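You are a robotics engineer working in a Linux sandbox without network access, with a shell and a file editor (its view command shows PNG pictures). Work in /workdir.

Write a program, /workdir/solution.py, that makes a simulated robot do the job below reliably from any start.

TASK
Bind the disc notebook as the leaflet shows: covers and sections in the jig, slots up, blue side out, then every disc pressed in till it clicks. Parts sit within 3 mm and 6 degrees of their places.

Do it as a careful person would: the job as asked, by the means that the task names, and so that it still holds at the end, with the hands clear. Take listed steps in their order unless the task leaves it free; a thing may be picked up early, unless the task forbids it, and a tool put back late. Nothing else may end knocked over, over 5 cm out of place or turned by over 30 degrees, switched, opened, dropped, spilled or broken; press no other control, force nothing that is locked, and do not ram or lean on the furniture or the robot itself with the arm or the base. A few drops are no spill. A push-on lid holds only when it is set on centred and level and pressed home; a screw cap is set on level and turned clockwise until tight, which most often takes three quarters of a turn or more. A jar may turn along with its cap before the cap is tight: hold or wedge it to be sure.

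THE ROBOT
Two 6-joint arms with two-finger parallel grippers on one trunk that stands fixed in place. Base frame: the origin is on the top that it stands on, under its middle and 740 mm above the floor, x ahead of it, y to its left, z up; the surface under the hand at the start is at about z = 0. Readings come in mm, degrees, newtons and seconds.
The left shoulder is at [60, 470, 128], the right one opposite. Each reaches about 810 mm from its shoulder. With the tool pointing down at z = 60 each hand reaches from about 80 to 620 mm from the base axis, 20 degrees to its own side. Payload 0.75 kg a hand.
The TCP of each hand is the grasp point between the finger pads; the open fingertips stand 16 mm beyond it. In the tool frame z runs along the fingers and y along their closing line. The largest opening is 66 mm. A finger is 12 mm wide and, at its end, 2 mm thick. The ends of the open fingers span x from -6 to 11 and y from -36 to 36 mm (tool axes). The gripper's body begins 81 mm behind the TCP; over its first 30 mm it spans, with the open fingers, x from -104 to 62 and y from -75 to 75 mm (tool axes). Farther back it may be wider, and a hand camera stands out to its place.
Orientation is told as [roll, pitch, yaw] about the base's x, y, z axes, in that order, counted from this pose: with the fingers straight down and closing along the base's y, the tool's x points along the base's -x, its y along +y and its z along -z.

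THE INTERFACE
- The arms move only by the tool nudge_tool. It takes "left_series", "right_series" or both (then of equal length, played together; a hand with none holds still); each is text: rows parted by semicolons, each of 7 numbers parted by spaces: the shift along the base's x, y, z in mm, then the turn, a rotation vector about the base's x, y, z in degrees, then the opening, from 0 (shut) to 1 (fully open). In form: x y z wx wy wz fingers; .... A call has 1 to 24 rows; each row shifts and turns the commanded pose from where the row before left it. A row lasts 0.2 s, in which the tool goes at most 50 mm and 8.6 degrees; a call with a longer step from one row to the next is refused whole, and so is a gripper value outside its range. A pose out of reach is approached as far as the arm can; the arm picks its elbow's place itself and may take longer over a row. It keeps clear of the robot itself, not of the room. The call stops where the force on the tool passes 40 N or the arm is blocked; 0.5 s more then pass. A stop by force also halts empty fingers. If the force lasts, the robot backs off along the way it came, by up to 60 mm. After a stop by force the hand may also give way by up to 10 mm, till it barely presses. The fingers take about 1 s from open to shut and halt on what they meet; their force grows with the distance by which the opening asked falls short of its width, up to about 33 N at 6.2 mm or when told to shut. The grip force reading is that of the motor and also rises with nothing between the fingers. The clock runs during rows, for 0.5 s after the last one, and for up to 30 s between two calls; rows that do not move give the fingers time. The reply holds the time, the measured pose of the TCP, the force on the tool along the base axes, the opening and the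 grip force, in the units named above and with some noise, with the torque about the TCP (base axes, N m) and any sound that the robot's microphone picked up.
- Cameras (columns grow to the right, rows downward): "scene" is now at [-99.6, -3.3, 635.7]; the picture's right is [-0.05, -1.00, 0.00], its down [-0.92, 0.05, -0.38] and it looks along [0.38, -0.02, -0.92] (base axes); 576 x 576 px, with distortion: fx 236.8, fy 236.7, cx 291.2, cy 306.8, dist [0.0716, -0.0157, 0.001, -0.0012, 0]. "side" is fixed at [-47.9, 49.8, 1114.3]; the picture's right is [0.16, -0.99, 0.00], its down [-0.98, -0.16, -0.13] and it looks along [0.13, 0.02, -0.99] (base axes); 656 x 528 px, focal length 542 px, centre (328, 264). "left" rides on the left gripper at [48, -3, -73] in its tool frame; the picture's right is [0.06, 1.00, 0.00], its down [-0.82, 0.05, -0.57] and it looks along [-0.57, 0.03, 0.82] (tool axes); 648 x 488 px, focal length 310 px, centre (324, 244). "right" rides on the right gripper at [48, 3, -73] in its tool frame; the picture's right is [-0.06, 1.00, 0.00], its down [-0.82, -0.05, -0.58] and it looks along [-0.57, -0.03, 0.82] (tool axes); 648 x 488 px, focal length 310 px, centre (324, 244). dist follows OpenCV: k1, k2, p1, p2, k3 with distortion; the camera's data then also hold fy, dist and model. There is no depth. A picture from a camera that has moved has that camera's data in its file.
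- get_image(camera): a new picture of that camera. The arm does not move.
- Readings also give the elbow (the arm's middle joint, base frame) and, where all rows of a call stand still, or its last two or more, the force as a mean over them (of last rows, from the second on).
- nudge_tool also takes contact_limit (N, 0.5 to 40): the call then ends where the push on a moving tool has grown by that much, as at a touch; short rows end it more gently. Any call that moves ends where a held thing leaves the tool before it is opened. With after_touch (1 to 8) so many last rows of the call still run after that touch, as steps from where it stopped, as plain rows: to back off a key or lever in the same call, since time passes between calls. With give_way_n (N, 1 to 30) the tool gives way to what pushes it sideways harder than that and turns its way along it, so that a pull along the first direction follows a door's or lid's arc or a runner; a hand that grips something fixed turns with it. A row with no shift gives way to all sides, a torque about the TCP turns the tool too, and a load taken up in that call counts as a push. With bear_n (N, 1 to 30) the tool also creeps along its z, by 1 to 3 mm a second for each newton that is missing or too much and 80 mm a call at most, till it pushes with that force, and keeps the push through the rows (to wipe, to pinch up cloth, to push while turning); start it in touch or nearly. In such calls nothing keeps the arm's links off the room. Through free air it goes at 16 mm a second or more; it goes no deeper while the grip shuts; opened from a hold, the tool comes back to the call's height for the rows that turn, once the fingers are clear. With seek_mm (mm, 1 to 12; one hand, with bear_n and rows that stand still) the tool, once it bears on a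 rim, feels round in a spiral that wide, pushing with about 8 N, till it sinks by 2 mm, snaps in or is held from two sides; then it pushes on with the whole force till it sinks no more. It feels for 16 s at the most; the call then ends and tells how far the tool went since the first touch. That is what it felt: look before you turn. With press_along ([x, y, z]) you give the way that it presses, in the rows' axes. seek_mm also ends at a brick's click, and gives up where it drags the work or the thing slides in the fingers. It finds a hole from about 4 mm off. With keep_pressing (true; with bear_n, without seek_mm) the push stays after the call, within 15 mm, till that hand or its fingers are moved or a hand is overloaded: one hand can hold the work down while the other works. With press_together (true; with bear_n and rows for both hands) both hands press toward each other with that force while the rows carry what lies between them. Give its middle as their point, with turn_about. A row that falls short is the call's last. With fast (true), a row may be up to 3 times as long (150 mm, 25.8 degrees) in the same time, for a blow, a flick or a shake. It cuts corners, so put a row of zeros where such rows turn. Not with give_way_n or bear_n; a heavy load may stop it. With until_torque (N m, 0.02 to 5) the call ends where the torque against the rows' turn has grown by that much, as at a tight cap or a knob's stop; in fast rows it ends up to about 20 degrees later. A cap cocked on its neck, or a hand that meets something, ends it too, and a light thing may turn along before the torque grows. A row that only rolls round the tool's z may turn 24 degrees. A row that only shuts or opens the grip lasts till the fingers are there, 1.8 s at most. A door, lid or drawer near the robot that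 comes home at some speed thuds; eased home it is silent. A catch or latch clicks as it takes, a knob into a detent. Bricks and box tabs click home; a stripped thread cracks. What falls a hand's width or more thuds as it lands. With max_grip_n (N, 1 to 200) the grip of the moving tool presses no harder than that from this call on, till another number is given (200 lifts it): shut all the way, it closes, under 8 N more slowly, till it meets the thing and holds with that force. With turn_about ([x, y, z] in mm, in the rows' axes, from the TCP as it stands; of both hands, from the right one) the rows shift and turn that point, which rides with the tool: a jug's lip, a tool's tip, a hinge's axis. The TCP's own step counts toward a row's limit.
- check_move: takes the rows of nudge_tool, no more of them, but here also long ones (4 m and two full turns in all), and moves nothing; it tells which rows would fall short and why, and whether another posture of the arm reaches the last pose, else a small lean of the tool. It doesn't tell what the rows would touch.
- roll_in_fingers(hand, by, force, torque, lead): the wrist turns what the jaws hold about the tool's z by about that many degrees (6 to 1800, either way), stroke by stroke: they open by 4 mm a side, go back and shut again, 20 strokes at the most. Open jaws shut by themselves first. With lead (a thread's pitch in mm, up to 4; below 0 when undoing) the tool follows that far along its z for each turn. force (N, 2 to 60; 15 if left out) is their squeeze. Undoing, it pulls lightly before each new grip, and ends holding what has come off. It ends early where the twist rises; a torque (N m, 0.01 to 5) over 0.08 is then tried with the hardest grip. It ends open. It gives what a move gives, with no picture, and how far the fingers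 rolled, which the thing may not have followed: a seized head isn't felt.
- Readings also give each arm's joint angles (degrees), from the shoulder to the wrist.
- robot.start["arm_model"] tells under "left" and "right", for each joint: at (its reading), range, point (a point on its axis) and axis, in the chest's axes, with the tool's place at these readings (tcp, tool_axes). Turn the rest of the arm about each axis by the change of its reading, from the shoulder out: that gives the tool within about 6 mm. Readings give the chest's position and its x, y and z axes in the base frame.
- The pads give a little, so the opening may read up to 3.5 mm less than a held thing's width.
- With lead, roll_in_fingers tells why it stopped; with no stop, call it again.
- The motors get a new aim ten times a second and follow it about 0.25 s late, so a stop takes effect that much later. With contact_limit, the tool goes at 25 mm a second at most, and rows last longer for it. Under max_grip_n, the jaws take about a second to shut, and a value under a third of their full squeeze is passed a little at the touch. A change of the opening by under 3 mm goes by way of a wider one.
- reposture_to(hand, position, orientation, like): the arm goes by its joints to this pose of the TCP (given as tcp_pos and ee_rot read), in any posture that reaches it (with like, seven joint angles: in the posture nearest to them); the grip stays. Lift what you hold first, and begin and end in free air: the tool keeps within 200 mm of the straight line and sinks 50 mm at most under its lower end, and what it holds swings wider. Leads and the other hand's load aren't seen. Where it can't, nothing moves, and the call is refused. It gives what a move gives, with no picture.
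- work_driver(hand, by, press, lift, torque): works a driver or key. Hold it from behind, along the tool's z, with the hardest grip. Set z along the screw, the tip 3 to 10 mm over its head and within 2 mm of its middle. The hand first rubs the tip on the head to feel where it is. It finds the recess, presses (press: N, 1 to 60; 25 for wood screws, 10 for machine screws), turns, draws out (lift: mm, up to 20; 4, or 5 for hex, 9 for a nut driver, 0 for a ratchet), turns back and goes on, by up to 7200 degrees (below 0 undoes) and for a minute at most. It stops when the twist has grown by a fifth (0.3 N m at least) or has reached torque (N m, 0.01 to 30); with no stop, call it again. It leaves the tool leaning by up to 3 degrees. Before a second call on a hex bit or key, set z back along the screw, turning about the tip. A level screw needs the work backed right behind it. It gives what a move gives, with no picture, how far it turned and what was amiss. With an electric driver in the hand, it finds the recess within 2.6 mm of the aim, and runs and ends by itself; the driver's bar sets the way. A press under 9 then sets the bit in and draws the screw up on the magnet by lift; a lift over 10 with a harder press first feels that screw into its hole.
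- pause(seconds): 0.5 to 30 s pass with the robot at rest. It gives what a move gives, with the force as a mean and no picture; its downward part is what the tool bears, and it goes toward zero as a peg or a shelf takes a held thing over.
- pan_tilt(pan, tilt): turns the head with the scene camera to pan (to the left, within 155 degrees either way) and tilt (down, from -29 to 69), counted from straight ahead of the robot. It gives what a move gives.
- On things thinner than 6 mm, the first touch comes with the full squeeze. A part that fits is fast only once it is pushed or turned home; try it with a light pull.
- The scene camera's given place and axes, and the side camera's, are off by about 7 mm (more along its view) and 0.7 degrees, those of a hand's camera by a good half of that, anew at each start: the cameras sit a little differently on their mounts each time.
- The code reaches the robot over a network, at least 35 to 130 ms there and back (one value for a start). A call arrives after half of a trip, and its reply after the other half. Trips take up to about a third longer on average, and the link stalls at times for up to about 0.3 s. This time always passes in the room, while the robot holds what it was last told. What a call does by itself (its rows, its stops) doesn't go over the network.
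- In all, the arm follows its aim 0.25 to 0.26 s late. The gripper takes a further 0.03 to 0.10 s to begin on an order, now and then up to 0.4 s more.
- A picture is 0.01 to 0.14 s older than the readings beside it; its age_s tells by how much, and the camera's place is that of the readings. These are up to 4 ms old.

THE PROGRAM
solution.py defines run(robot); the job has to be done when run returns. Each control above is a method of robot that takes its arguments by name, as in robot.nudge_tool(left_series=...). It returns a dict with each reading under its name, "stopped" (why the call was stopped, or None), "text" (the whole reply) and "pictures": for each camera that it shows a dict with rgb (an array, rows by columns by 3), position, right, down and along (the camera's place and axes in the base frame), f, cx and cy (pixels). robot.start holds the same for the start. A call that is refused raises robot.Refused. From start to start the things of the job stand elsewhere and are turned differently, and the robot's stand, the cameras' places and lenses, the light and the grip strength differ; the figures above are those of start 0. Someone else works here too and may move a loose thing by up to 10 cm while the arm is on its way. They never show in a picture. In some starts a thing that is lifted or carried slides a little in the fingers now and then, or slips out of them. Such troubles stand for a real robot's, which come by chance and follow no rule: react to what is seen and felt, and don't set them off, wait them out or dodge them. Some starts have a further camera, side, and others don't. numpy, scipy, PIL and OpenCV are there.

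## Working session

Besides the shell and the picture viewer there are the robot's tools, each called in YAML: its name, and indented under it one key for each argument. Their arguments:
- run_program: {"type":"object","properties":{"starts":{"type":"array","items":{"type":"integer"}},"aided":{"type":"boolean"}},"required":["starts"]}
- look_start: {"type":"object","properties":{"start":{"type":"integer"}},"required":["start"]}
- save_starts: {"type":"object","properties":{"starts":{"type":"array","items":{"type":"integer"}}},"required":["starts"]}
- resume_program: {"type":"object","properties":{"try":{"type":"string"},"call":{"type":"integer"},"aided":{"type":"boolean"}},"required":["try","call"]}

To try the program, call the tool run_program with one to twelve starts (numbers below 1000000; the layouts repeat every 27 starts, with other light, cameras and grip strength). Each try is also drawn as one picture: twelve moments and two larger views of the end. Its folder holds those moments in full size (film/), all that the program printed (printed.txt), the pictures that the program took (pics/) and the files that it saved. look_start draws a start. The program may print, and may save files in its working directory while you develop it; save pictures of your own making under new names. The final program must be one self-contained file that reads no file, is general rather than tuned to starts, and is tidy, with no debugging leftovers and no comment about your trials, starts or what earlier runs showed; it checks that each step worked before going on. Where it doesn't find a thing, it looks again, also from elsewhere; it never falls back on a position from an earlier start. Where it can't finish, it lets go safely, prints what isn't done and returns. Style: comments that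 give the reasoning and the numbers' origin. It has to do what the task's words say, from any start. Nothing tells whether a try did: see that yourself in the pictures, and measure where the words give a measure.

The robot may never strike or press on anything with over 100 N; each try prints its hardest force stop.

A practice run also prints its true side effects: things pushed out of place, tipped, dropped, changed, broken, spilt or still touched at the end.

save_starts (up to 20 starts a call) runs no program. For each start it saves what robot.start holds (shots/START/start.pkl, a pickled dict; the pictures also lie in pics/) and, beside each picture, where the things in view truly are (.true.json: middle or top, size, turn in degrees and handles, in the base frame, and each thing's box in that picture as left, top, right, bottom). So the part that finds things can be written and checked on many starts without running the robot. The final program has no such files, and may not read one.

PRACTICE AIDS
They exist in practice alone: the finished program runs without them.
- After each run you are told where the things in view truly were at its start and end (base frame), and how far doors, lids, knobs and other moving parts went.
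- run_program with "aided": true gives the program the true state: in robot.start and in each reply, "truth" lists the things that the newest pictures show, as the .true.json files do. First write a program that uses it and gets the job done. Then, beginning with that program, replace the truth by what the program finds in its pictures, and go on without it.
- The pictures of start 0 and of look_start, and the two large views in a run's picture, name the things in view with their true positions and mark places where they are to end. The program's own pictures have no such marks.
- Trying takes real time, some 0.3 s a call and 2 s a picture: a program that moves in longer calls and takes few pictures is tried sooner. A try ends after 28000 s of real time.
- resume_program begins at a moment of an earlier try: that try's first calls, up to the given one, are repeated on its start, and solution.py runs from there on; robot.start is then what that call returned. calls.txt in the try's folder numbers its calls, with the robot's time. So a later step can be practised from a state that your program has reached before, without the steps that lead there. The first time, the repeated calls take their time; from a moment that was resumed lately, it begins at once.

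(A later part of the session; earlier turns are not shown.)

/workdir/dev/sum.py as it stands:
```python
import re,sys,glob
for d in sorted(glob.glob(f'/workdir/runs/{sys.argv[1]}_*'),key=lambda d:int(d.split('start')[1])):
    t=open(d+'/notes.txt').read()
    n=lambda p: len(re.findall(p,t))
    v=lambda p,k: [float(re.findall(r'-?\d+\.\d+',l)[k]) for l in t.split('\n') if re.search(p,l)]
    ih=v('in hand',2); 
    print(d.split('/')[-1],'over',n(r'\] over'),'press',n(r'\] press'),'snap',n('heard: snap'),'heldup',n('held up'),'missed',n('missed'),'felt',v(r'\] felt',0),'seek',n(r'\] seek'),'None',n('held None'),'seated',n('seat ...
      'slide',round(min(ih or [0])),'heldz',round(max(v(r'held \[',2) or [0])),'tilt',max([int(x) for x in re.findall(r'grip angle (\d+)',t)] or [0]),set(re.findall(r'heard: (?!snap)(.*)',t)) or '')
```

run_program:
  starts: [4045,4035,4030,4025,4027,4034,4041,4044,4037,4039,4043,4032]

```text
start 4045: the program ran to its end; ended at 903 s after 509 calls; force stops 0; side effects: none; picture: runs/029_start4045/film.png
truly, at the start (base frame, mm): black back cover middle [36.0, 262.0, 62.0], turned -101.0 degrees; yellow leaf section middle [82.0, 252.0, 62.0], turned -101.0 degrees; white leaf section middle [170.0, 235.0, 62.0], turned -101.0 degrees; pink leaf section middle [-7.0, 270.0, 62.0], turned -101.0 degrees; blue front cover middle [127.0, 243.0, 62.0], turned -101.0 degrees; binding disc middle [45.0, -227.0, 32.0], turned -94.0 degrees; binding disc middle [43.0, -267.0, 32.0], turned -94.0 degrees; binding disc middle [40.0, -307.0, 32.0], turned -94.0 degrees; binding disc middle [38.0, -347.0, 32.0], turned -94.0 degrees; binding disc middle [114.0, -251.0, 32.0], turned -94.0 degrees; binding disc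 middle [111.0, -291.0, 32.0], turned -94.0 degrees; binding disc middle [109.0, -331.0, 32.0], turned -94.0 degrees; disc notebook leaflet middle [374.0, -106.0, 133.0], turned -76.0 degrees; disc stand middle [75.0, -289.0, 11.0], turned -94.0 degrees; sheet rack middle [82.0, 252.0, 21.0], turned -101.0 degrees; left clip middle [489.0, -453.0, 64.0], turned to -0.0 degrees (shut 0.0, open 100.0)
truly, at the end (base frame, mm): black back cover middle [166.0, -50.0, 62.0], turned -90.0 degrees; yellow leaf section middle [162.0, -50.0, 62.0], turned -90.0 degrees; white leaf section middle [156.0, -50.0, 62.0], turned -90.0 degrees; pink leaf section middle [148.0, -50.0, 62.0], turned -90.0 degrees; blue front cover middle [144.0, -50.0, 62.0], turned -90.0 degrees; binding disc middle [156.0, -125.0, 120.0], turned -90.0 degrees; binding disc middle [156.0, 0.0, 120.0], turned -91.0 degrees; binding disc middle [156.0, -50.0, 120.0], turned -90.0 degrees; binding disc middle [156.0, -100.0, 120.0], turned -90.0 degrees; binding disc middle [156.0, 25.0, 120.0], turned -91.0 degrees; binding disc middle [156.0, -25.0, 120.0], turned -90.0 degrees; binding disc middle [156.0, -75.0, 120.0], turned -90.0 degrees; left clip middle [489.0, -453.0, 64.0], turned to -0.0 degrees (shut 0.0, open 100.0); box lid middle [510.0, -550.0, 78.0], turned -78.0 degrees; pen pot middle [510.0, 470.0, 49.0], turned -90.0 degrees; clip box middle [510.0, -550.0, 38.0], turned -78.0 degrees
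truly, parts that move: left clip turns from 0 (shut) to 100 (open) degrees: -0 at the start, -0 to -0 on the way, -0 at the end
The notebook is bound: five sheets in order, blue side out, and seven discs clicked in.

start 4035: the program ran to its end; ended at 861 s after 490 calls; force stops 0; side effects: none; picture: runs/029_start4035/film.png
truly, at the start (base frame, mm): black back cover middle [149.0, -234.0, 62.0], turned 97.0 degrees; yellow leaf section middle [103.0, -239.0, 62.0], turned 97.0 degrees; white leaf section middle [13.0, -250.0, 62.0], turned 97.0 degrees; pink leaf section middle [192.0, -229.0, 62.0], turned 97.0 degrees; blue front cover middle [57.0, -245.0, 62.0], turned 97.0 degrees; binding disc middle [161.0, 242.0, 32.0], turned 89.0 degrees; binding disc middle [161.0, 282.0, 32.0], turned 89.0 degrees; binding disc middle [161.0, 322.0, 32.0], turned 89.0 degrees; binding disc middle [162.0, 362.0, 32.0], turned 89.0 degrees; binding disc middle [91.0, 263.0, 32.0], turned 89.0 degrees; binding disc middle [91.0, 303.0, 32.0], turned 89.0 degrees; binding disc middle [92.0, 343.0, 32.0], turned 89.0 degrees; disc stand middle [127.0, 302.0, 11.0], turned 89.0 degrees; sheet rack middle [103.0, -239.0, 21.0], turned 97.0 degrees
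truly, at the end (base frame, mm): black back cover middle [83.0, 50.0, 62.0], turned 90.0 degrees; yellow leaf section middle [90.0, 50.0, 62.0], turned 90.0 degrees; white leaf section middle [96.0, 50.0, 62.0], turned 90.0 degrees; pink leaf section middle [102.0, 50.0, 62.0], turned 90.0 degrees; blue front cover middle [106.0, 50.0, 62.0], turned 90.0 degrees; binding disc middle [96.0, 125.0, 120.0], turned 90.0 degrees; binding disc middle [96.0, -25.0, 120.0], turned 90.0 degrees; binding disc middle [96.0, 25.0, 120.0], turned 90.0 degrees; binding disc middle [96.0, 75.0, 120.0], turned 90.0 degrees; binding disc middle [96.0, 0.0, 120.0], turned 90.0 degrees; binding disc middle [96.0, 50.0, 120.0], turned 90.0 degrees; binding disc middle [96.0, 100.0, 120.0], turned 90.0 degrees; disc stand middle [150.0, 281.0, 11.0], turned 88.0 degrees; sheet rack middle [101.0, -240.0, 21.0], turned 97.0 degrees
truly, parts that move: left clip turns from 0 (shut) to 100 (open) degrees: -0 at the start, -0 to -0 on the way, -0 at the end
The notebook is bound: five sheets in order, blue side out, and seven discs clicked in.

start 4030: the program ran to its end; ended at 815 s after 440 calls; force stops 0; side effects: none; picture: runs/029_start4030/film.png
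truly, at the start (base frame, mm): black back cover middle [165.0, 210.0, 62.0], turned -92.0 degrees; yellow leaf section middle [211.0, 208.0, 62.0], turned -92.0 degrees; white leaf section middle [301.0, 206.0, 62.0], turned -92.0 degrees; pink leaf section middle [121.0, 211.0, 62.0], turned -92.0 degrees; blue front cover middle [257.0, 207.0, 62.0], turned -92.0 degrees; binding disc middle [24.0, -130.0, 32.0], turned -96.0 degrees; binding disc middle [20.0, -170.0, 32.0], turned -96.0 degrees; binding disc middle [16.0, -210.0, 32.0], turned -96.0 degrees; binding disc middle [12.0, -249.0, 32.0], turned -96.0 degrees; binding disc middle [92.0, -157.0, 32.0], turned -96.0 degrees; binding disc middle [88.0, -197.0, 32.0], turned -96.0 degrees; binding disc middle [83.0, -237.0, 32.0], turned -96.0 degrees; disc notebook leaflet middle [414.0, -153.0, 133.0], turned -99.0 degrees; sheet rack middle [211.0, 208.0, 21.0], turned -92.0 degrees; disc stand middle [52.0, -193.0, 11.0], turned -96.0 degrees
truly, at the end (base frame, mm): black back cover middle [217.0, -50.0, 62.0], turned -90.0 degrees; yellow leaf section middle [210.0, -50.0, 62.0], turned -90.0 degrees; white leaf section middle [204.0, -50.0, 62.0], turned -90.0 degrees; pink leaf section middle [198.0, -50.0, 62.0], turned -90.0 degrees; blue front cover middle [194.0, -50.0, 62.0], turned -90.0 degrees; binding disc middle [204.0, -125.0, 120.0], turned -90.0 degrees; binding disc middle [204.0, 0.0, 120.0], turned -90.0 degrees; binding disc middle [204.0, -50.0, 120.0], turned -90.0 degrees; binding disc middle [204.0, -100.0, 120.0], turned -90.0 degrees; binding disc middle [204.0, 25.0, 120.0], turned -90.0 degrees; binding disc middle [204.0, -25.0, 120.0], turned -90.0 degrees;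 binding disc middle [204.0, -75.0, 120.0], turned -90.0 degrees; sheet rack middle [211.0, 208.0, 21.0], turned -92.0 degrees; left clip middle [540.0, -453.0, 64.0], turned to -0.0 degrees (shut 0.0, open 100.0); box lid middle [560.0, -550.0, 78.0], turned -78.0 degrees; pen pot middle [560.0, 470.0, 49.0], turned -90.0 degrees
truly, parts that move: left clip turns from 0 (shut) to 100 (open) degrees: -0 at the start, -0 to -0 on the way, -0 at the end
The notebook is bound: five sheets in order, blue side out, and seven discs clicked in.

start 4025: the program ran to its end; ended at 915 s after 488 calls; force stops 0; side effects: none; picture: runs/029_start4025/film.png
truly, at the start (base frame, mm): black back cover middle [101.0, 256.0, 62.0], turned -75.0 degrees; yellow leaf section middle [146.0, 268.0, 62.0], turned -75.0 degrees; white leaf section middle [233.0, 291.0, 62.0], turned -75.0 degrees; pink leaf section middle [59.0, 245.0, 62.0], turned -75.0 degrees; blue front cover middle [191.0, 280.0, 62.0], turned -75.0 degrees; binding disc middle [65.0, -226.0, 32.0], turned -96.0 degrees; binding disc middle [61.0, -265.0, 32.0], turned -96.0 degrees; binding disc middle [56.0, -305.0, 32.0], turned -96.0 degrees; binding disc middle [52.0, -345.0, 32.0], turned -96.0 degrees; binding disc middle [132.0, -253.0, 32.0], turned -96.0 degrees; binding disc middle [128.0, -293.0, 32.0], turned -96.0 degrees; binding disc middle [123.0, -333.0, 32.0], turned -96.0 degrees; disc notebook leaflet middle [422.0, 38.0, 133.0], turned -93.0 degrees; sheet rack middle [146.0, 268.0, 21.0], turned -75.0 degrees; left clip middle [489.0, -403.0, 64.0], turned to -0.0 degrees (shut 0.0, open 100.0); disc stand middle [92.0, -289.0, 11.0], turned -96.0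 degrees
truly, at the end (base frame, mm): black back cover middle [166.0, 0.0, 62.0], turned -90.0 degrees; yellow leaf section middle [161.0, 0.0, 62.0], turned -90.0 degrees; white leaf section middle [155.0, 0.0, 62.0], turned -90.0 degrees; pink leaf section middle [149.0, 0.0, 62.0], turned -90.0 degrees; blue front cover middle [144.0, 0.0, 62.0], turned -90.0 degrees; binding disc middle [155.0, -75.0, 120.0], turned -90.0 degrees; binding disc middle [155.0, 50.0, 120.0], turned -90.0 degrees; binding disc middle [155.0, 0.0, 120.0], turned -90.0 degrees; binding disc middle [155.0, -50.0, 120.0], turned -90.0 degrees; binding disc middle [155.0, 75.0, 120.0], turned -90.0 degrees; binding disc middle [155.0, 25.0, 120.0], turned -90.0 degrees; binding disc middle [155.0, -25.0, 120.0], turned -90.0 degrees; left clip middle [489.0, -403.0, 64.0], turned to -0.0 degrees (shut 0.0, open 100.0); box lid middle [510.0, -500.0, 78.0], turned -78.0 degrees; sheet rack middle [148.0, 268.0, 21.0], turned -75.0 degrees; clip box middle [510.0, -500.0, 38.0], turned -78.0 degrees
truly, parts that move: left clip turns from 0 (shut) to 100 (open) degrees: -0 at the start, -0 to -0 on the way, -0 at the end
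The notebook is bound: five sheets in order, blue side out, and seven discs clicked in.

start 4027: the program ran to its end; ended at 814 s after 466 calls; force stops 0; side effects: none; picture: runs/029_start4027/film.png
truly, at the start (base frame, mm): black back cover middle [77.0, 164.0, 62.0], turned -58.0 degrees; yellow leaf section middle [116.0, 189.0, 62.0], turned -58.0 degrees; white leaf section middle [193.0, 236.0, 62.0], turned -58.0 degrees; pink leaf section middle [40.0, 141.0, 62.0], turned -58.0 degrees; blue front cover middle [156.0, 213.0, 62.0], turned -58.0 degrees; binding disc middle [134.0, -246.0, 32.0], turned -99.0 degrees; binding disc middle [128.0, -286.0, 32.0], turned -99.0 degrees; binding disc middle [122.0, -325.0, 32.0], turned -99.0 degrees; binding disc middle [117.0, -365.0, 32.0], turned -99.0 degrees; binding disc middle [201.0, -276.0, 32.0], turned -99.0 degrees; binding disc middle [195.0, -316.0, 32.0], turned -99.0 degrees; binding disc middle [189.0, -355.0, 32.0], turned -99.0 degrees; pen pot middle [560.0, 470.0, 49.0], turned -90.0 degrees; disc stand middle [159.0, -310.0, 11.0], turned -99.0 degrees; disc notebook leaflet middle [455.0, -97.0, 133.0], turned -84.0 degrees; left clip middle [540.0, -453.0, 64.0], turned to -0.0 degrees (shut 0.0, open 100.0)
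truly, at the end (base frame, mm): black back cover middle [217.0, -50.0, 62.0], turned -90.0 degrees; yellow leaf section middle [210.0, -49.0, 62.0], turned -90.0 degrees; white leaf section middle [204.0, -50.0, 62.0], turned -90.0 degrees; pink leaf section middle [198.0, -50.0, 62.0], turned -90.0 degrees; blue front cover middle [194.0, -50.0, 62.0], turned -90.0 degrees; binding disc middle [204.0, -125.0, 120.0], turned -90.0 degrees; binding disc middle [204.0, -25.0, 120.0], turned -90.0 degrees; binding disc middle [204.0, -75.0, 120.0], turned -90.0 degrees; binding disc middle [204.0, -100.0, 120.0], turned -90.0 degrees; binding disc middle [204.0, 25.0, 120.0], turned -90.0 degrees; binding disc middle [204.0, 0.0, 120.0], turned -90.0 degrees; binding disc middle [204.0, -50.0, 120.0], turned -91.0 degrees; disc stand middle [187.0, -279.0, 11.0], turned -96.0 degrees; left clip middle [540.0, -453.0, 64.0], turned to -0.0 degrees (shut 0.0, open 100.0); box lid middle [560.0, -550.0, 78.0], turned -78.0 degrees; pen pot middle [560.0, 470.0, 49.0], turned -90.0 degrees
truly, parts that move: left clip turns from 0 (shut) to 100 (open) degrees: -0 at the start, -0 to -0 on the way, -0 at the end
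The notebook is bound: five sheets in order, blue side out, and seven discs clicked in.

start 4034: the program ran to its end; ended at 787 s after 449 calls; force stops 0; side effects: none; picture: runs/029_start4034/film.png
truly, at the start (base frame, mm): black back cover middle [44.0, 215.0, 62.0], turned -72.0 degrees; yellow leaf section middle [88.0, 229.0, 62.0], turned -72.0 degrees; white leaf section middle [173.0, 258.0, 62.0], turned -72.0 degrees; pink leaf section middle [2.0, 201.0, 62.0], turned -72.0 degrees; blue front cover middle [132.0, 244.0, 62.0], turned -72.0 degrees; binding disc middle [82.0, -238.0, 32.0], turned -66.0 degrees; binding disc middle [98.0, -275.0, 32.0], turned -66.0 degrees; binding disc middle [114.0, -311.0, 32.0], turned -66.0 degrees; binding disc middle [130.0, -348.0, 32.0], turned -66.0 degrees; binding disc middle [154.0, -228.0, 32.0], turned -66.0 degrees; binding disc middle [170.0, -265.0, 32.0], turned -66.0 degrees; binding disc middle [186.0, -302.0, 32.0], turned -66.0 degrees; disc notebook leaflet middle [391.0, -36.0, 133.0], turned -82.0 degrees; disc stand middle [137.0, -280.0, 11.0], turned -66.0 degrees; left clip middle [490.0, -403.0, 64.0], turned to -0.0 degrees (shut 0.0, open 100.0); sheet rack middle [88.0, 229.0, 21.0], turned -72.0 degrees
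truly, at the end (base frame, mm): black back cover middle [164.0, 1.0, 62.0], turned -90.0 degrees; yellow leaf section middle [160.0, 1.0, 62.0], turned -90.0 degrees; white leaf section middle [154.0, 0.0, 62.0], turned -90.0 degrees; pink leaf section middle [148.0, 1.0, 62.0], turned -90.0 degrees; blue front cover middle [144.0, 1.0, 62.0], turned -90.0 degrees; binding disc middle [154.0, 75.0, 120.0], turned -90.0 degrees; binding disc middle [154.0, 0.0, 120.0], turned -90.0 degrees; binding disc middle [154.0, -25.0, 120.0], turned -90.0 degrees; binding disc middle [154.0, -50.0, 120.0], turned -90.0 degrees; binding disc middle [154.0, -75.0, 120.0], turned -90.0 degrees; binding disc middle [154.0, 50.0, 120.0], turned -90.0 degrees; binding disc middle [154.0, 25.0, 120.0], turned -90.0 degrees; left clip middle [490.0, -403.0, 64.0], turned to -0.0 degrees (shut 0.0, open 100.0); box lid middle [510.0, -500.0, 78.0], turned -78.0 degrees; pen pot middle [510.0, 520.0, 49.0], turned -90.0 degrees; disc stand middle [145.0, -246.0, 11.0], turned -70.0 degrees
truly, parts that move: left clip turns from 0 (shut) to 100 (open) degrees: -0 at the start, -0 to -0 on the way, -0 at the end
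The notebook is bound: five sheets in order, blue side out, and seven discs clicked in.

start 4041: the program ran to its end; ended at 823 s after 460 calls; force stops 0; side effects: none; picture: runs/029_start4041/film.png
truly, at the start (base frame, mm): black back cover middle [70.0, 224.0, 62.0], turned -74.0 degrees; yellow leaf section middle [114.0, 237.0, 62.0], turned -74.0 degrees; white leaf section middle [201.0, 261.0, 62.0], turned -74.0 degrees; pink leaf section middle [28.0, 212.0, 62.0], turned -74.0 degrees; blue front cover middle [159.0, 249.0, 62.0], turned -74.0 degrees; binding disc middle [42.0, -200.0, 32.0], turned -102.0 degrees; binding disc middle [34.0, -239.0, 32.0], turned -102.0 degrees; binding disc middle [26.0, -278.0, 32.0], turned -102.0 degrees; binding disc middle [17.0, -318.0, 32.0], turned -102.0 degrees; binding disc middle [106.0, -234.0, 32.0], turned -102.0 degrees; binding disc middle [98.0, -273.0, 32.0], turned -102.0 degrees; binding disc middle [90.0, -312.0, 32.0], turned -102.0 degrees; disc notebook leaflet middle [469.0, -119.0, 133.0], turned -106.0 degrees; left clip middle [539.0, -453.0, 64.0], turned to -0.0 degrees (shut 0.0, open 100.0); sheet rack middle [114.0, 237.0, 21.0], turned -74.0 degrees; disc stand middle [63.0, -266.0, 11.0], turned -102.0 degrees
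truly, at the end (base frame, mm): black back cover middle [215.0, -50.0, 62.0], turned -90.0 degrees; yellow leaf section middle [211.0, -50.0, 62.0], turned -90.0 degrees; white leaf section middle [205.0, -50.0, 62.0], turned -90.0 degrees; pink leaf section middle [198.0, -50.0, 62.0], turned -90.0 degrees; blue front cover middle [194.0, -50.0, 62.0], turned -90.0 degrees; binding disc middle [205.0, -125.0, 120.0], turned -90.0 degrees; binding disc middle [205.0, 0.0, 120.0], turned -90.0 degrees; binding disc middle [205.0, -50.0, 120.0], turned -90.0 degrees; binding disc middle [205.0, -100.0, 120.0], turned -90.0 degrees; binding disc middle [205.0, 25.0, 120.0], turned -90.0 degrees; binding disc middle [205.0, -25.0, 120.0], turned -90.0 degrees; binding disc middle [205.0, -75.0, 120.0], turned -90.0 degrees; left clip middle [539.0, -453.0, 64.0], turned to -0.0 degrees (shut 0.0, open 100.0); sheet rack middle [114.0, 237.0, 21.0], turned -74.0 degrees; box lid middle [560.0, -550.0, 78.0], turned -78.0 degrees; pen pot middle [560.0, 470.0, 49.0], turned -90.0 degrees
truly, parts that move: left clip turns from 0 (shut) to 100 (open) degrees: -0 at the start, -0 to -0 on the way, -0 at the end
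The notebook is bound: five sheets in order, blue side out, and seven discs clicked in.

start 4044: the program ran to its end; ended at 774 s after 449 calls; force stops 0; side effects: none; picture: runs/029_start4044/film.png
truly, at the start (base frame, mm): black back cover middle [71.0, 256.0, 62.0], turned -83.0 degrees; yellow leaf section middle [117.0, 262.0, 62.0], turned -83.0 degrees; white leaf section middle [206.0, 272.0, 62.0], turned -83.0 degrees; pink leaf section middle [27.0, 251.0, 62.0], turned -83.0 degrees; blue front cover middle [163.0, 267.0, 62.0], turned -83.0 degrees; binding disc middle [161.0, -235.0, 32.0], turned -126.0 degrees; binding disc middle [138.0, -267.0, 32.0], turned -126.0 degrees; binding disc middle [114.0, -300.0, 32.0], turned -126.0 degrees; binding disc middle [91.0, -332.0, 32.0], turned -126.0 degrees; binding disc middle [206.0, -291.0, 32.0], turned -126.0 degrees; binding disc middle [183.0, -324.0, 32.0], turned -126.0 degrees; binding disc middle [160.0, -357.0, 32.0], turned -126.0 degrees; disc notebook leaflet middle [429.0, -28.0, 133.0], turned -87.0 degrees; disc stand middle [153.0, -303.0, 11.0], turned -126.0 degrees; sheet rack middle [117.0, 262.0, 21.0], turned -83.0 degrees; left clip middle [489.0, -403.0, 64.0], turned to -0.0 degrees (shut 0.0, open 100.0)
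truly, at the end (base frame, mm): black back cover middle [167.0, 0.0, 62.0], turned -90.0 degrees; yellow leaf section middle [160.0, 0.0, 62.0], turned -90.0 degrees; white leaf section middle [154.0, 0.0, 62.0], turned -90.0 degrees; pink leaf section middle [148.0, 0.0, 62.0], turned -90.0 degrees; blue front cover middle [144.0, 0.0, 62.0], turned -90.0 degrees; binding disc middle [154.0, -75.0, 120.0], turned -90.0 degrees; binding disc middle [154.0, 50.0, 120.0], turned -90.0 degrees; binding disc middle [154.0, 0.0, 120.0], turned -90.0 degrees; binding disc middle [154.0, -50.0, 120.0], turned -90.0 degrees; binding disc middle [154.0, 75.0, 120.0], turned -90.0 degrees; binding disc middle [154.0, 25.0, 120.0], turned -90.0 degrees; binding disc middle [154.0, -25.0, 120.0], turned -90.0 degrees; left clip middle [489.0, -403.0, 64.0], turned to -0.0 degrees (shut 0.0, open 100.0); disc stand middle [158.0, -287.0, 11.0], turned -123.0 degrees; box lid middle [510.0, -500.0, 78.0], turned -78.0 degrees; sheet rack middle [116.0, 262.0, 21.0], turned -83.0 degrees
truly, parts that move: left clip turns from 0 (shut) to 100 (open) degrees: -0 at the start, -0 to -0 on the way, -0 at the end
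[131] STOP stopped in row 8 (left hand): the held thing left the tool; the commanded pose is now the measured one
The notebook is bound: five sheets in order, blue side out, and seven discs clicked in.

start 4037: the program ran to its end; ended at 827 s after 468 calls; force stops 0; side effects: none; picture: runs/029_start4037/film.png
truly, at the start (base frame, mm): black back cover middle [120.0, 242.0, 62.0], turned -106.0 degrees; yellow leaf section middle [165.0, 229.0, 62.0], turned -106.0 degrees; white leaf section middle [251.0, 204.0, 62.0], turned -106.0 degrees; pink leaf section middle [78.0, 254.0, 62.0], turned -106.0 degrees; blue front cover middle [209.0, 217.0, 62.0], turned -106.0 degrees; binding disc middle [106.0, -242.0, 32.0], turned -106.0 degrees; binding disc middle [95.0, -281.0, 32.0], turned -106.0 degrees; binding disc middle [85.0, -319.0, 32.0], turned -106.0 degrees; binding disc middle [74.0, -358.0, 32.0], turned -106.0 degrees; binding disc middle [168.0, -280.0, 32.0], turned -106.0 degrees; binding disc middle [157.0, -319.0, 32.0], turned -106.0 degrees; binding disc middle [147.0, -357.0, 32.0], turned -106.0 degrees; left clip middle [540.0, -453.0, 64.0], turned to -0.0 degrees (shut 0.0, open 100.0); disc notebook leaflet middle [466.0, -146.0, 133.0], turned -99.0 degrees; box lid middle [560.0, -550.0, 78.0], turned -78.0 degrees; sheet rack middle [165.0, 229.0, 21.0], turned -106.0 degrees
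truly, at the end (base frame, mm): black back cover middle [216.0, -50.0, 62.0], turned -90.0 degrees; yellow leaf section middle [212.0, -50.0, 62.0], turned -90.0 degrees; white leaf section middle [206.0, -50.0, 62.0], turned -90.0 degrees; pink leaf section middle [199.0, -50.0, 62.0], turned -90.0 degrees; blue front cover middle [195.0, -50.0, 62.0], turned -90.0 degrees; binding disc middle [205.0, -125.0, 120.0], turned -90.0 degrees; binding disc middle [206.0, 0.0, 120.0], turned -90.0 degrees; binding disc middle [206.0, -50.0, 120.0], turned -90.0 degrees; binding disc middle [205.0, -100.0, 120.0], turned -90.0 degrees; binding disc middle [206.0, 25.0, 120.0], turned -90.0 degrees; binding disc middle [206.0, -25.0, 120.0], turned -90.0 degrees; binding disc middle [206.0, -75.0, 120.0], turned -90.0 degrees; left clip middle [540.0, -453.0, 64.0], turned to -0.0 degrees (shut 0.0, open 100.0); sheet rack middle [165.0, 229.0, 21.0], turned -106.0 degrees; disc stand middle [103.0, -278.0, 11.0], turned -103.0 degrees; box lid middle [560.0, -550.0, 78.0], turned -78.0 degrees
truly, parts that move: left clip turns from 0 (shut) to 100 (open) degrees: -0 at the start, -0 to -0 on the way, -0 at the end
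The notebook is bound: five sheets in order, blue side out, and seven discs clicked in.

start 4039: the program ran to its end; ended at 843 s after 468 calls; force stops 0; side effects: none; picture: runs/029_start4039/film.png
truly, at the start (base frame, mm): black back cover middle [159.0, 229.0, 62.0], turned -101.0 degrees; yellow leaf section middle [204.0, 221.0, 62.0], turned -101.0 degrees; white leaf section middle [293.0, 204.0, 62.0], turned -101.0 degrees; pink leaf section middle [116.0, 237.0, 62.0], turned -101.0 degrees; blue front cover middle [250.0, 212.0, 62.0], turned -101.0 degrees; binding disc middle [185.0, -232.0, 32.0], turned -115.0 degrees; binding disc middle [167.0, -268.0, 32.0], turned -115.0 degrees; binding disc middle [150.0, -304.0, 32.0], turned -115.0 degrees; binding disc middle [133.0, -340.0, 32.0], turned -115.0 degrees; binding disc middle [239.0, -280.0, 32.0], turned -115.0 degrees; binding disc middle [222.0, -316.0, 32.0], turned -115.0 degrees; binding disc middle [205.0, -352.0, 32.0], turned -115.0 degrees; disc notebook leaflet middle [451.0, -52.0, 133.0], turned -89.0 degrees; disc stand middle [189.0, -300.0, 11.0], turned -115.0 degrees; sheet rack middle [204.0, 221.0, 21.0], turned -101.0 degrees; left clip middle [539.0, -453.0, 64.0], turned to -0.0 degrees (shut 0.0, open 100.0)
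truly, at the end (base frame, mm): black back cover middle [216.0, -49.0, 62.0], turned -90.0 degrees; yellow leaf section middle [212.0, -50.0, 62.0], turned -90.0 degrees; white leaf section middle [206.0, -50.0, 62.0], turned -90.0 degrees; pink leaf section middle [199.0, -50.0, 62.0], turned -90.0 degrees; blue front cover middle [193.0, -49.0, 62.0], turned -90.0 degrees; binding disc middle [206.0, -125.0, 120.0], turned -90.0 degrees; binding disc middle [206.0, 0.0, 120.0], turned -90.0 degrees; binding disc middle [206.0, -50.0, 120.0], turned -90.0 degrees; binding disc middle [206.0, -100.0, 120.0], turned -89.0 degrees; binding disc middle [206.0, 25.0, 120.0], turned -90.0 degrees; binding disc middle [206.0, -25.0, 120.0], turned -90.0 degrees; binding disc middle [206.0, -75.0, 120.0], turned -90.0 degrees; disc stand middle [214.0, -283.0, 11.0], turned -115.0 degrees; sheet rack middle [204.0, 221.0, 21.0], turned -101.0 degrees; left clip middle [539.0, -453.0, 64.0], turned to -0.0 degrees (shut 0.0, open 100.0); box lid middle [560.0, -550.0, 78.0], turned -78.0 degrees
truly, parts that move: left clip turns from 0 (shut) to 100 (open) degrees: -0 at the start, -0 to -0 on the way, -0 at the end
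The notebook is bound: five sheets in order, blue side out, and seven discs clicked in.

start 4043: the program ran to its end; ended at 753 s after 420 calls; force stops 0; side effects: none; picture: runs/029_start4043/film.png
truly, at the start (base frame, mm): black back cover middle [112.0, 244.0, 62.0], turned -88.0 degrees; yellow leaf section middle [158.0, 245.0, 62.0], turned -88.0 degrees; white leaf section middle [248.0, 248.0, 62.0], turned -88.0 degrees; pink leaf section middle [68.0, 242.0, 62.0], turned -88.0 degrees; blue front cover middle [204.0, 246.0, 62.0], turned -88.0 degrees; binding disc middle [20.0, -122.0, 32.0], turned -90.0 degrees; binding disc middle [20.0, -162.0, 32.0], turned -90.0 degrees; binding disc middle [21.0, -202.0, 32.0], turned -90.0 degrees; binding disc middle [21.0, -242.0, 32.0], turned -90.0 degrees; binding disc middle [90.0, -141.0, 32.0], turned -90.0 degrees; binding disc middle [91.0, -181.0, 32.0], turned -90.0 degrees; binding disc middle [91.0, -221.0, 32.0], turned -90.0 degrees; disc notebook leaflet middle [408.0, -107.0, 133.0], turned -80.0 degrees; sheet rack middle [158.0, 245.0, 21.0], turned -88.0 degrees; disc stand middle [54.0, -181.0, 11.0], turned -90.0 degrees
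truly, at the end (base frame, mm): black back cover middle [215.0, -50.0, 62.0], turned -90.0 degrees; yellow leaf section middle [211.0, -50.0, 62.0], turned -90.0 degrees; white leaf section middle [204.0, -50.0, 62.0], turned -90.0 degrees; pink leaf section middle [198.0, -50.0, 62.0], turned -90.0 degrees; blue front cover middle [194.0, -50.0, 62.0], turned -90.0 degrees; binding disc middle [204.0, -125.0, 120.0], turned -90.0 degrees; binding disc middle [204.0, 0.0, 120.0], turned -91.0 degrees; binding disc middle [204.0, -50.0, 120.0], turned -90.0 degrees; binding disc middle [204.0, -100.0, 120.0], turned -91.0 degrees; binding disc middle [205.0, 25.0, 120.0], turned -91.0 degrees; binding disc middle [204.0, -25.0, 120.0], turned -90.0 degrees; binding disc middle [204.0, -75.0, 120.0], turned -91.0 degrees; sheet rack middle [157.0, 245.0, 21.0], turned -88.0 degrees; left clip middle [539.0, -453.0, 64.0], turned to -0.0 degrees (shut 0.0, open 100.0); box lid middle [560.0, -550.0, 78.0], turned -78.0 degrees; pen pot middle [560.0, 470.0, 49.0], turned -90.0 degrees
truly, parts that move: left clip turns from 0 (shut) to 100 (open) degrees: -0 at the start, -0 to -0 on the way, -0 at the end
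The notebook is bound: five sheets in order, blue side out, and seven discs clicked in.

start 4032: the program ran to its end; ended at 832 s after 470 calls; force stops 0; side effects: none; picture: runs/029_start4032/film.png
truly, at the start (base frame, mm): black back cover middle [62.0, 260.0, 62.0], turned -95.0 degrees; yellow leaf section middle [108.0, 256.0, 62.0], turned -95.0 degrees; white leaf section middle [198.0, 249.0, 62.0], turned -95.0 degrees; pink leaf section middle [18.0, 264.0, 62.0], turned -95.0 degrees; blue front cover middle [154.0, 252.0, 62.0], turned -95.0 degrees; binding disc middle [158.0, -226.0, 32.0], turned -124.0 degrees; binding disc middle [135.0, -260.0, 32.0], turned -124.0 degrees; binding disc middle [113.0, -293.0, 32.0], turned -124.0 degrees; binding disc middle [91.0, -326.0, 32.0], turned -124.0 degrees; binding disc middle [205.0, -282.0, 32.0], turned -124.0 degrees; binding disc middle [183.0, -315.0, 32.0], turned -124.0 degrees; binding disc middle [160.0, -348.0, 32.0], turned -124.0 degrees; disc notebook leaflet middle [390.0, 74.0, 133.0], turned -79.0 degrees; disc stand middle [152.0, -295.0, 11.0], turned -124.0 degrees; sheet rack middle [108.0, 256.0, 21.0], turned -95.0 degrees; left clip middle [539.0, -403.0, 64.0], turned to -0.0 degrees (shut 0.0, open 100.0)
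truly, at the end (base frame, mm): black back cover middle [217.0, 0.0, 62.0], turned -90.0 degrees; yellow leaf section middle [210.0, 0.0, 62.0], turned -90.0 degrees; white leaf section middle [204.0, 0.0, 62.0], turned -90.0 degrees; pink leaf section middle [198.0, 0.0, 62.0], turned -90.0 degrees; blue front cover middle [194.0, 0.0, 62.0], turned -90.0 degrees; binding disc middle [204.0, -75.0, 120.0], turned -91.0 degrees; binding disc middle [204.0, 50.0, 120.0], turned -90.0 degrees; binding disc middle [204.0, 0.0, 120.0], turned -91.0 degrees; binding disc middle [204.0, -50.0, 120.0], turned -90.0 degrees; binding disc middle [204.0, 75.0, 120.0], turned -91.0 degrees; binding disc middle [204.0, 25.0, 120.0], turned -91.0 degrees; binding disc middle [204.0, -25.0, 120.0], turned -91.0 degrees; disc stand middle [161.0, -279.0, 11.0], turned -121.0 degrees; left clip middle [539.0, -403.0, 64.0], turned to -0.0 degrees (shut 0.0, open 100.0); sheet rack middle [105.0, 257.0, 21.0], turned -95.0 degrees; box lid middle [560.0, -500.0, 78.0], turned -78.0 degrees
truly, parts that move: left clip turns from 0 (shut) to 100 (open) degrees: -0 at the start, -0 to -0 on the way, -0 at the end
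The notebook is bound: five sheets in order, blue side out, and seven discs clicked in.
```

```bash
cd /workdir; python3 dev/sum.py 029 2>&1 | head -60; grep -B6 -A14 "STOP" runs/029_start4044/notes.txt; grep -H "slid\|stand" runs/029_start4027/notes.txt | cut -d: -f2-; grep -H "missed\|held up\|blocked\|slipped\|seek\|felt\|thud\|stand 40\|REFUSED" runs/029_*/notes.txt
```

```text
029_start4025 over 7 press 7 snap 7 heldup 0 missed 0 felt [] seek 0 None 0 seated 5 pack 8 STOP 0 REF 0 reach 0 slide -3 heldz 19 tilt 7 
029_start4027 over 7 press 7 snap 7 heldup 0 missed 0 felt [] seek 0 None 0 seated 5 pack 8 STOP 0 REF 0 reach 0 slide -3 heldz 16 tilt 0 
029_start4030 over 7 press 7 snap 7 heldup 0 missed 0 felt [] seek 0 None 0 seated 5 pack 8 STOP 0 REF 0 reach 0 slide -1 heldz 18 tilt 0 
029_start4032 over 7 press 8 snap 7 heldup 0 missed 0 felt [] seek 0 None 0 seated 5 pack 8 STOP 0 REF 0 reach 0 slide -7 heldz 17 tilt 7 
029_start4034 over 7 press 8 snap 7 heldup 0 missed 0 felt [] seek 0 None 0 seated 5 pack 8 STOP 0 REF 0 reach 0 slide -1 heldz 17 tilt 0 
029_start4035 over 7 press 7 snap 7 heldup 0 missed 0 felt [111.2] seek 0 None 0 seated 6 pack 8 STOP 0 REF 0 reach 0 slide -3 heldz 19 tilt 0 
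029_start4037 over 7 press 7 snap 7 heldup 0 missed 0 felt [] seek 0 None 0 seated 5 pack 8 STOP 0 REF 0 reach 0 slide -1 heldz 17 tilt 7 
029_start4039 over 7 press 7 snap 7 heldup 0 missed 0 felt [] seek 0 None 0 seated 5 pack 8 STOP 0 REF 0 reach 0 slide -1 heldz 25 tilt 0 
029_start4041 over 7 press 7 snap 7 heldup 0 missed 0 felt [] seek 0 None 0 seated 5 pack 8 STOP 0 REF 0 reach 0 slide -3 heldz 24 tilt 7 
029_start4043 over 7 press 7 snap 7 heldup 0 missed 0 felt [] seek 0 None 0 seated 5 pack 8 STOP 0 REF 0 reach 0 slide -1 heldz 15 tilt 0 
029_start4044 over 7 press 8 snap 7 heldup 0 missed 0 felt [] seek 0 None 0 seated 5 pack 8 STOP 1 REF 0 reach 0 slide -5 heldz 19 tilt 12 
029_start4045 over 7 press 7 snap 7 heldup 0 missed 0 felt [] seek 0 None 0 seated 5 pack 8 STOP 0 REF 0 reach 0 slide -6 heldz 21 tilt 0 
[118] seated 2.34 110.84 0.88 True
[118] CHECKPOINT yellow wall 226 sim 191.3
[122] rack [118.69 265.56  -0.12] 97.13 0.87
[122] white [-0.09 -0.21  0.20  0.25  0.02 -0.01] 0.94 1.0
[126] last look [-0.44 -0.37 -0.55  0.15  0.22  0.09] 0.87
[130] taken [-1.90 -1.39 -0.16  0.16  0.17 -0.14] 5.2
[131] STOP stopped in row 8 (left hand): the held thing left the tool; the commanded pose is now the measured one
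[132] slipped
[139] rack [118.40 266.11  -0.47] 97.39 0.82
[139] white [ 0.85 -0.21 -0.45  0.09 -0.05 -0.20] 0.93 1.0
[142] last look [-0.14 -0.44 -0.06  0.03  0.10 -0.08] 0.95
[146] taken [-0.99 -0.57 -3.68  0.34  0.52 -0.24] 5.2
[149] in hand [ 0.17  0.13  0.75 -0.06  0.73  0.22] 0.96
[154] in hand [-0.76  0.72 -0.01 -0.11 -0.20  0.15] 0.97
[158] lowered [ 0.05 -0.28  0.82 -0.09  0.19 -0.09] [-0.7, -1.7, 1.6]
[168] pinch 13.5 [-1.85  0.93 -1.90  0.44  0.23 -0.13]
[171] seated 2.23 111.78 0.79 True
[171] CHECKPOINT white wall 311 sim 279.8
[175] rack [119.30 266.26  -0.46] 97.16 0.91
[175] pink [-0.39 -0.35  0.44  0.06 -0.04 -0.03] 0.93 1.0
[178] last look [-0.08  0.07 -0.66 -0.00  0.16 -0.07] 0.92
[258] stand 12 [ 163.70 -311.10   -1.20] -98.97 0.97 0.74
[266] slid [33.00 36.00  0.00] [-1.50  0.10 -1.68 -0.86  0.17  0.06] [-4.9, -5.0, 0.2]
[272] stand 12 [ 195.14 -274.15   -0.30] -99.27 0.99 0.82
[299] stand 12 [ 195.06 -273.31    0.23] -99.22 0.98 0.7
[324] stand 12 [ 196.09 -273.57   -1.11] -98.74 0.95 0.83
[347] stand 12 [ 196.02 -269.37    0.84] -99.37 0.99 0.65
[371] stand 12 [ 196.52 -270.38   -1.05] -99.05 0.91 0.7
[397] stand 12 [ 197.16 -268.11   -0.53] -99.54 0.95 0.65
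[422] stand 12 [ 196.80 -268.22   -1.25] -99.74 0.98 0.88
[432] slid [-15.24 -17.92  -0.00] [ 1.46  0.30  1.85  0.60 -0.42  0.28] [3.4, 5.1, -1.9]
[438] stand 12 [ 191.81 -282.04   -1.26] -95.9 0.97 0.83
runs/029_start4035/notes.txt:[106] felt 111.2
runs/029_start4044/notes.txt:[132] slipped
```

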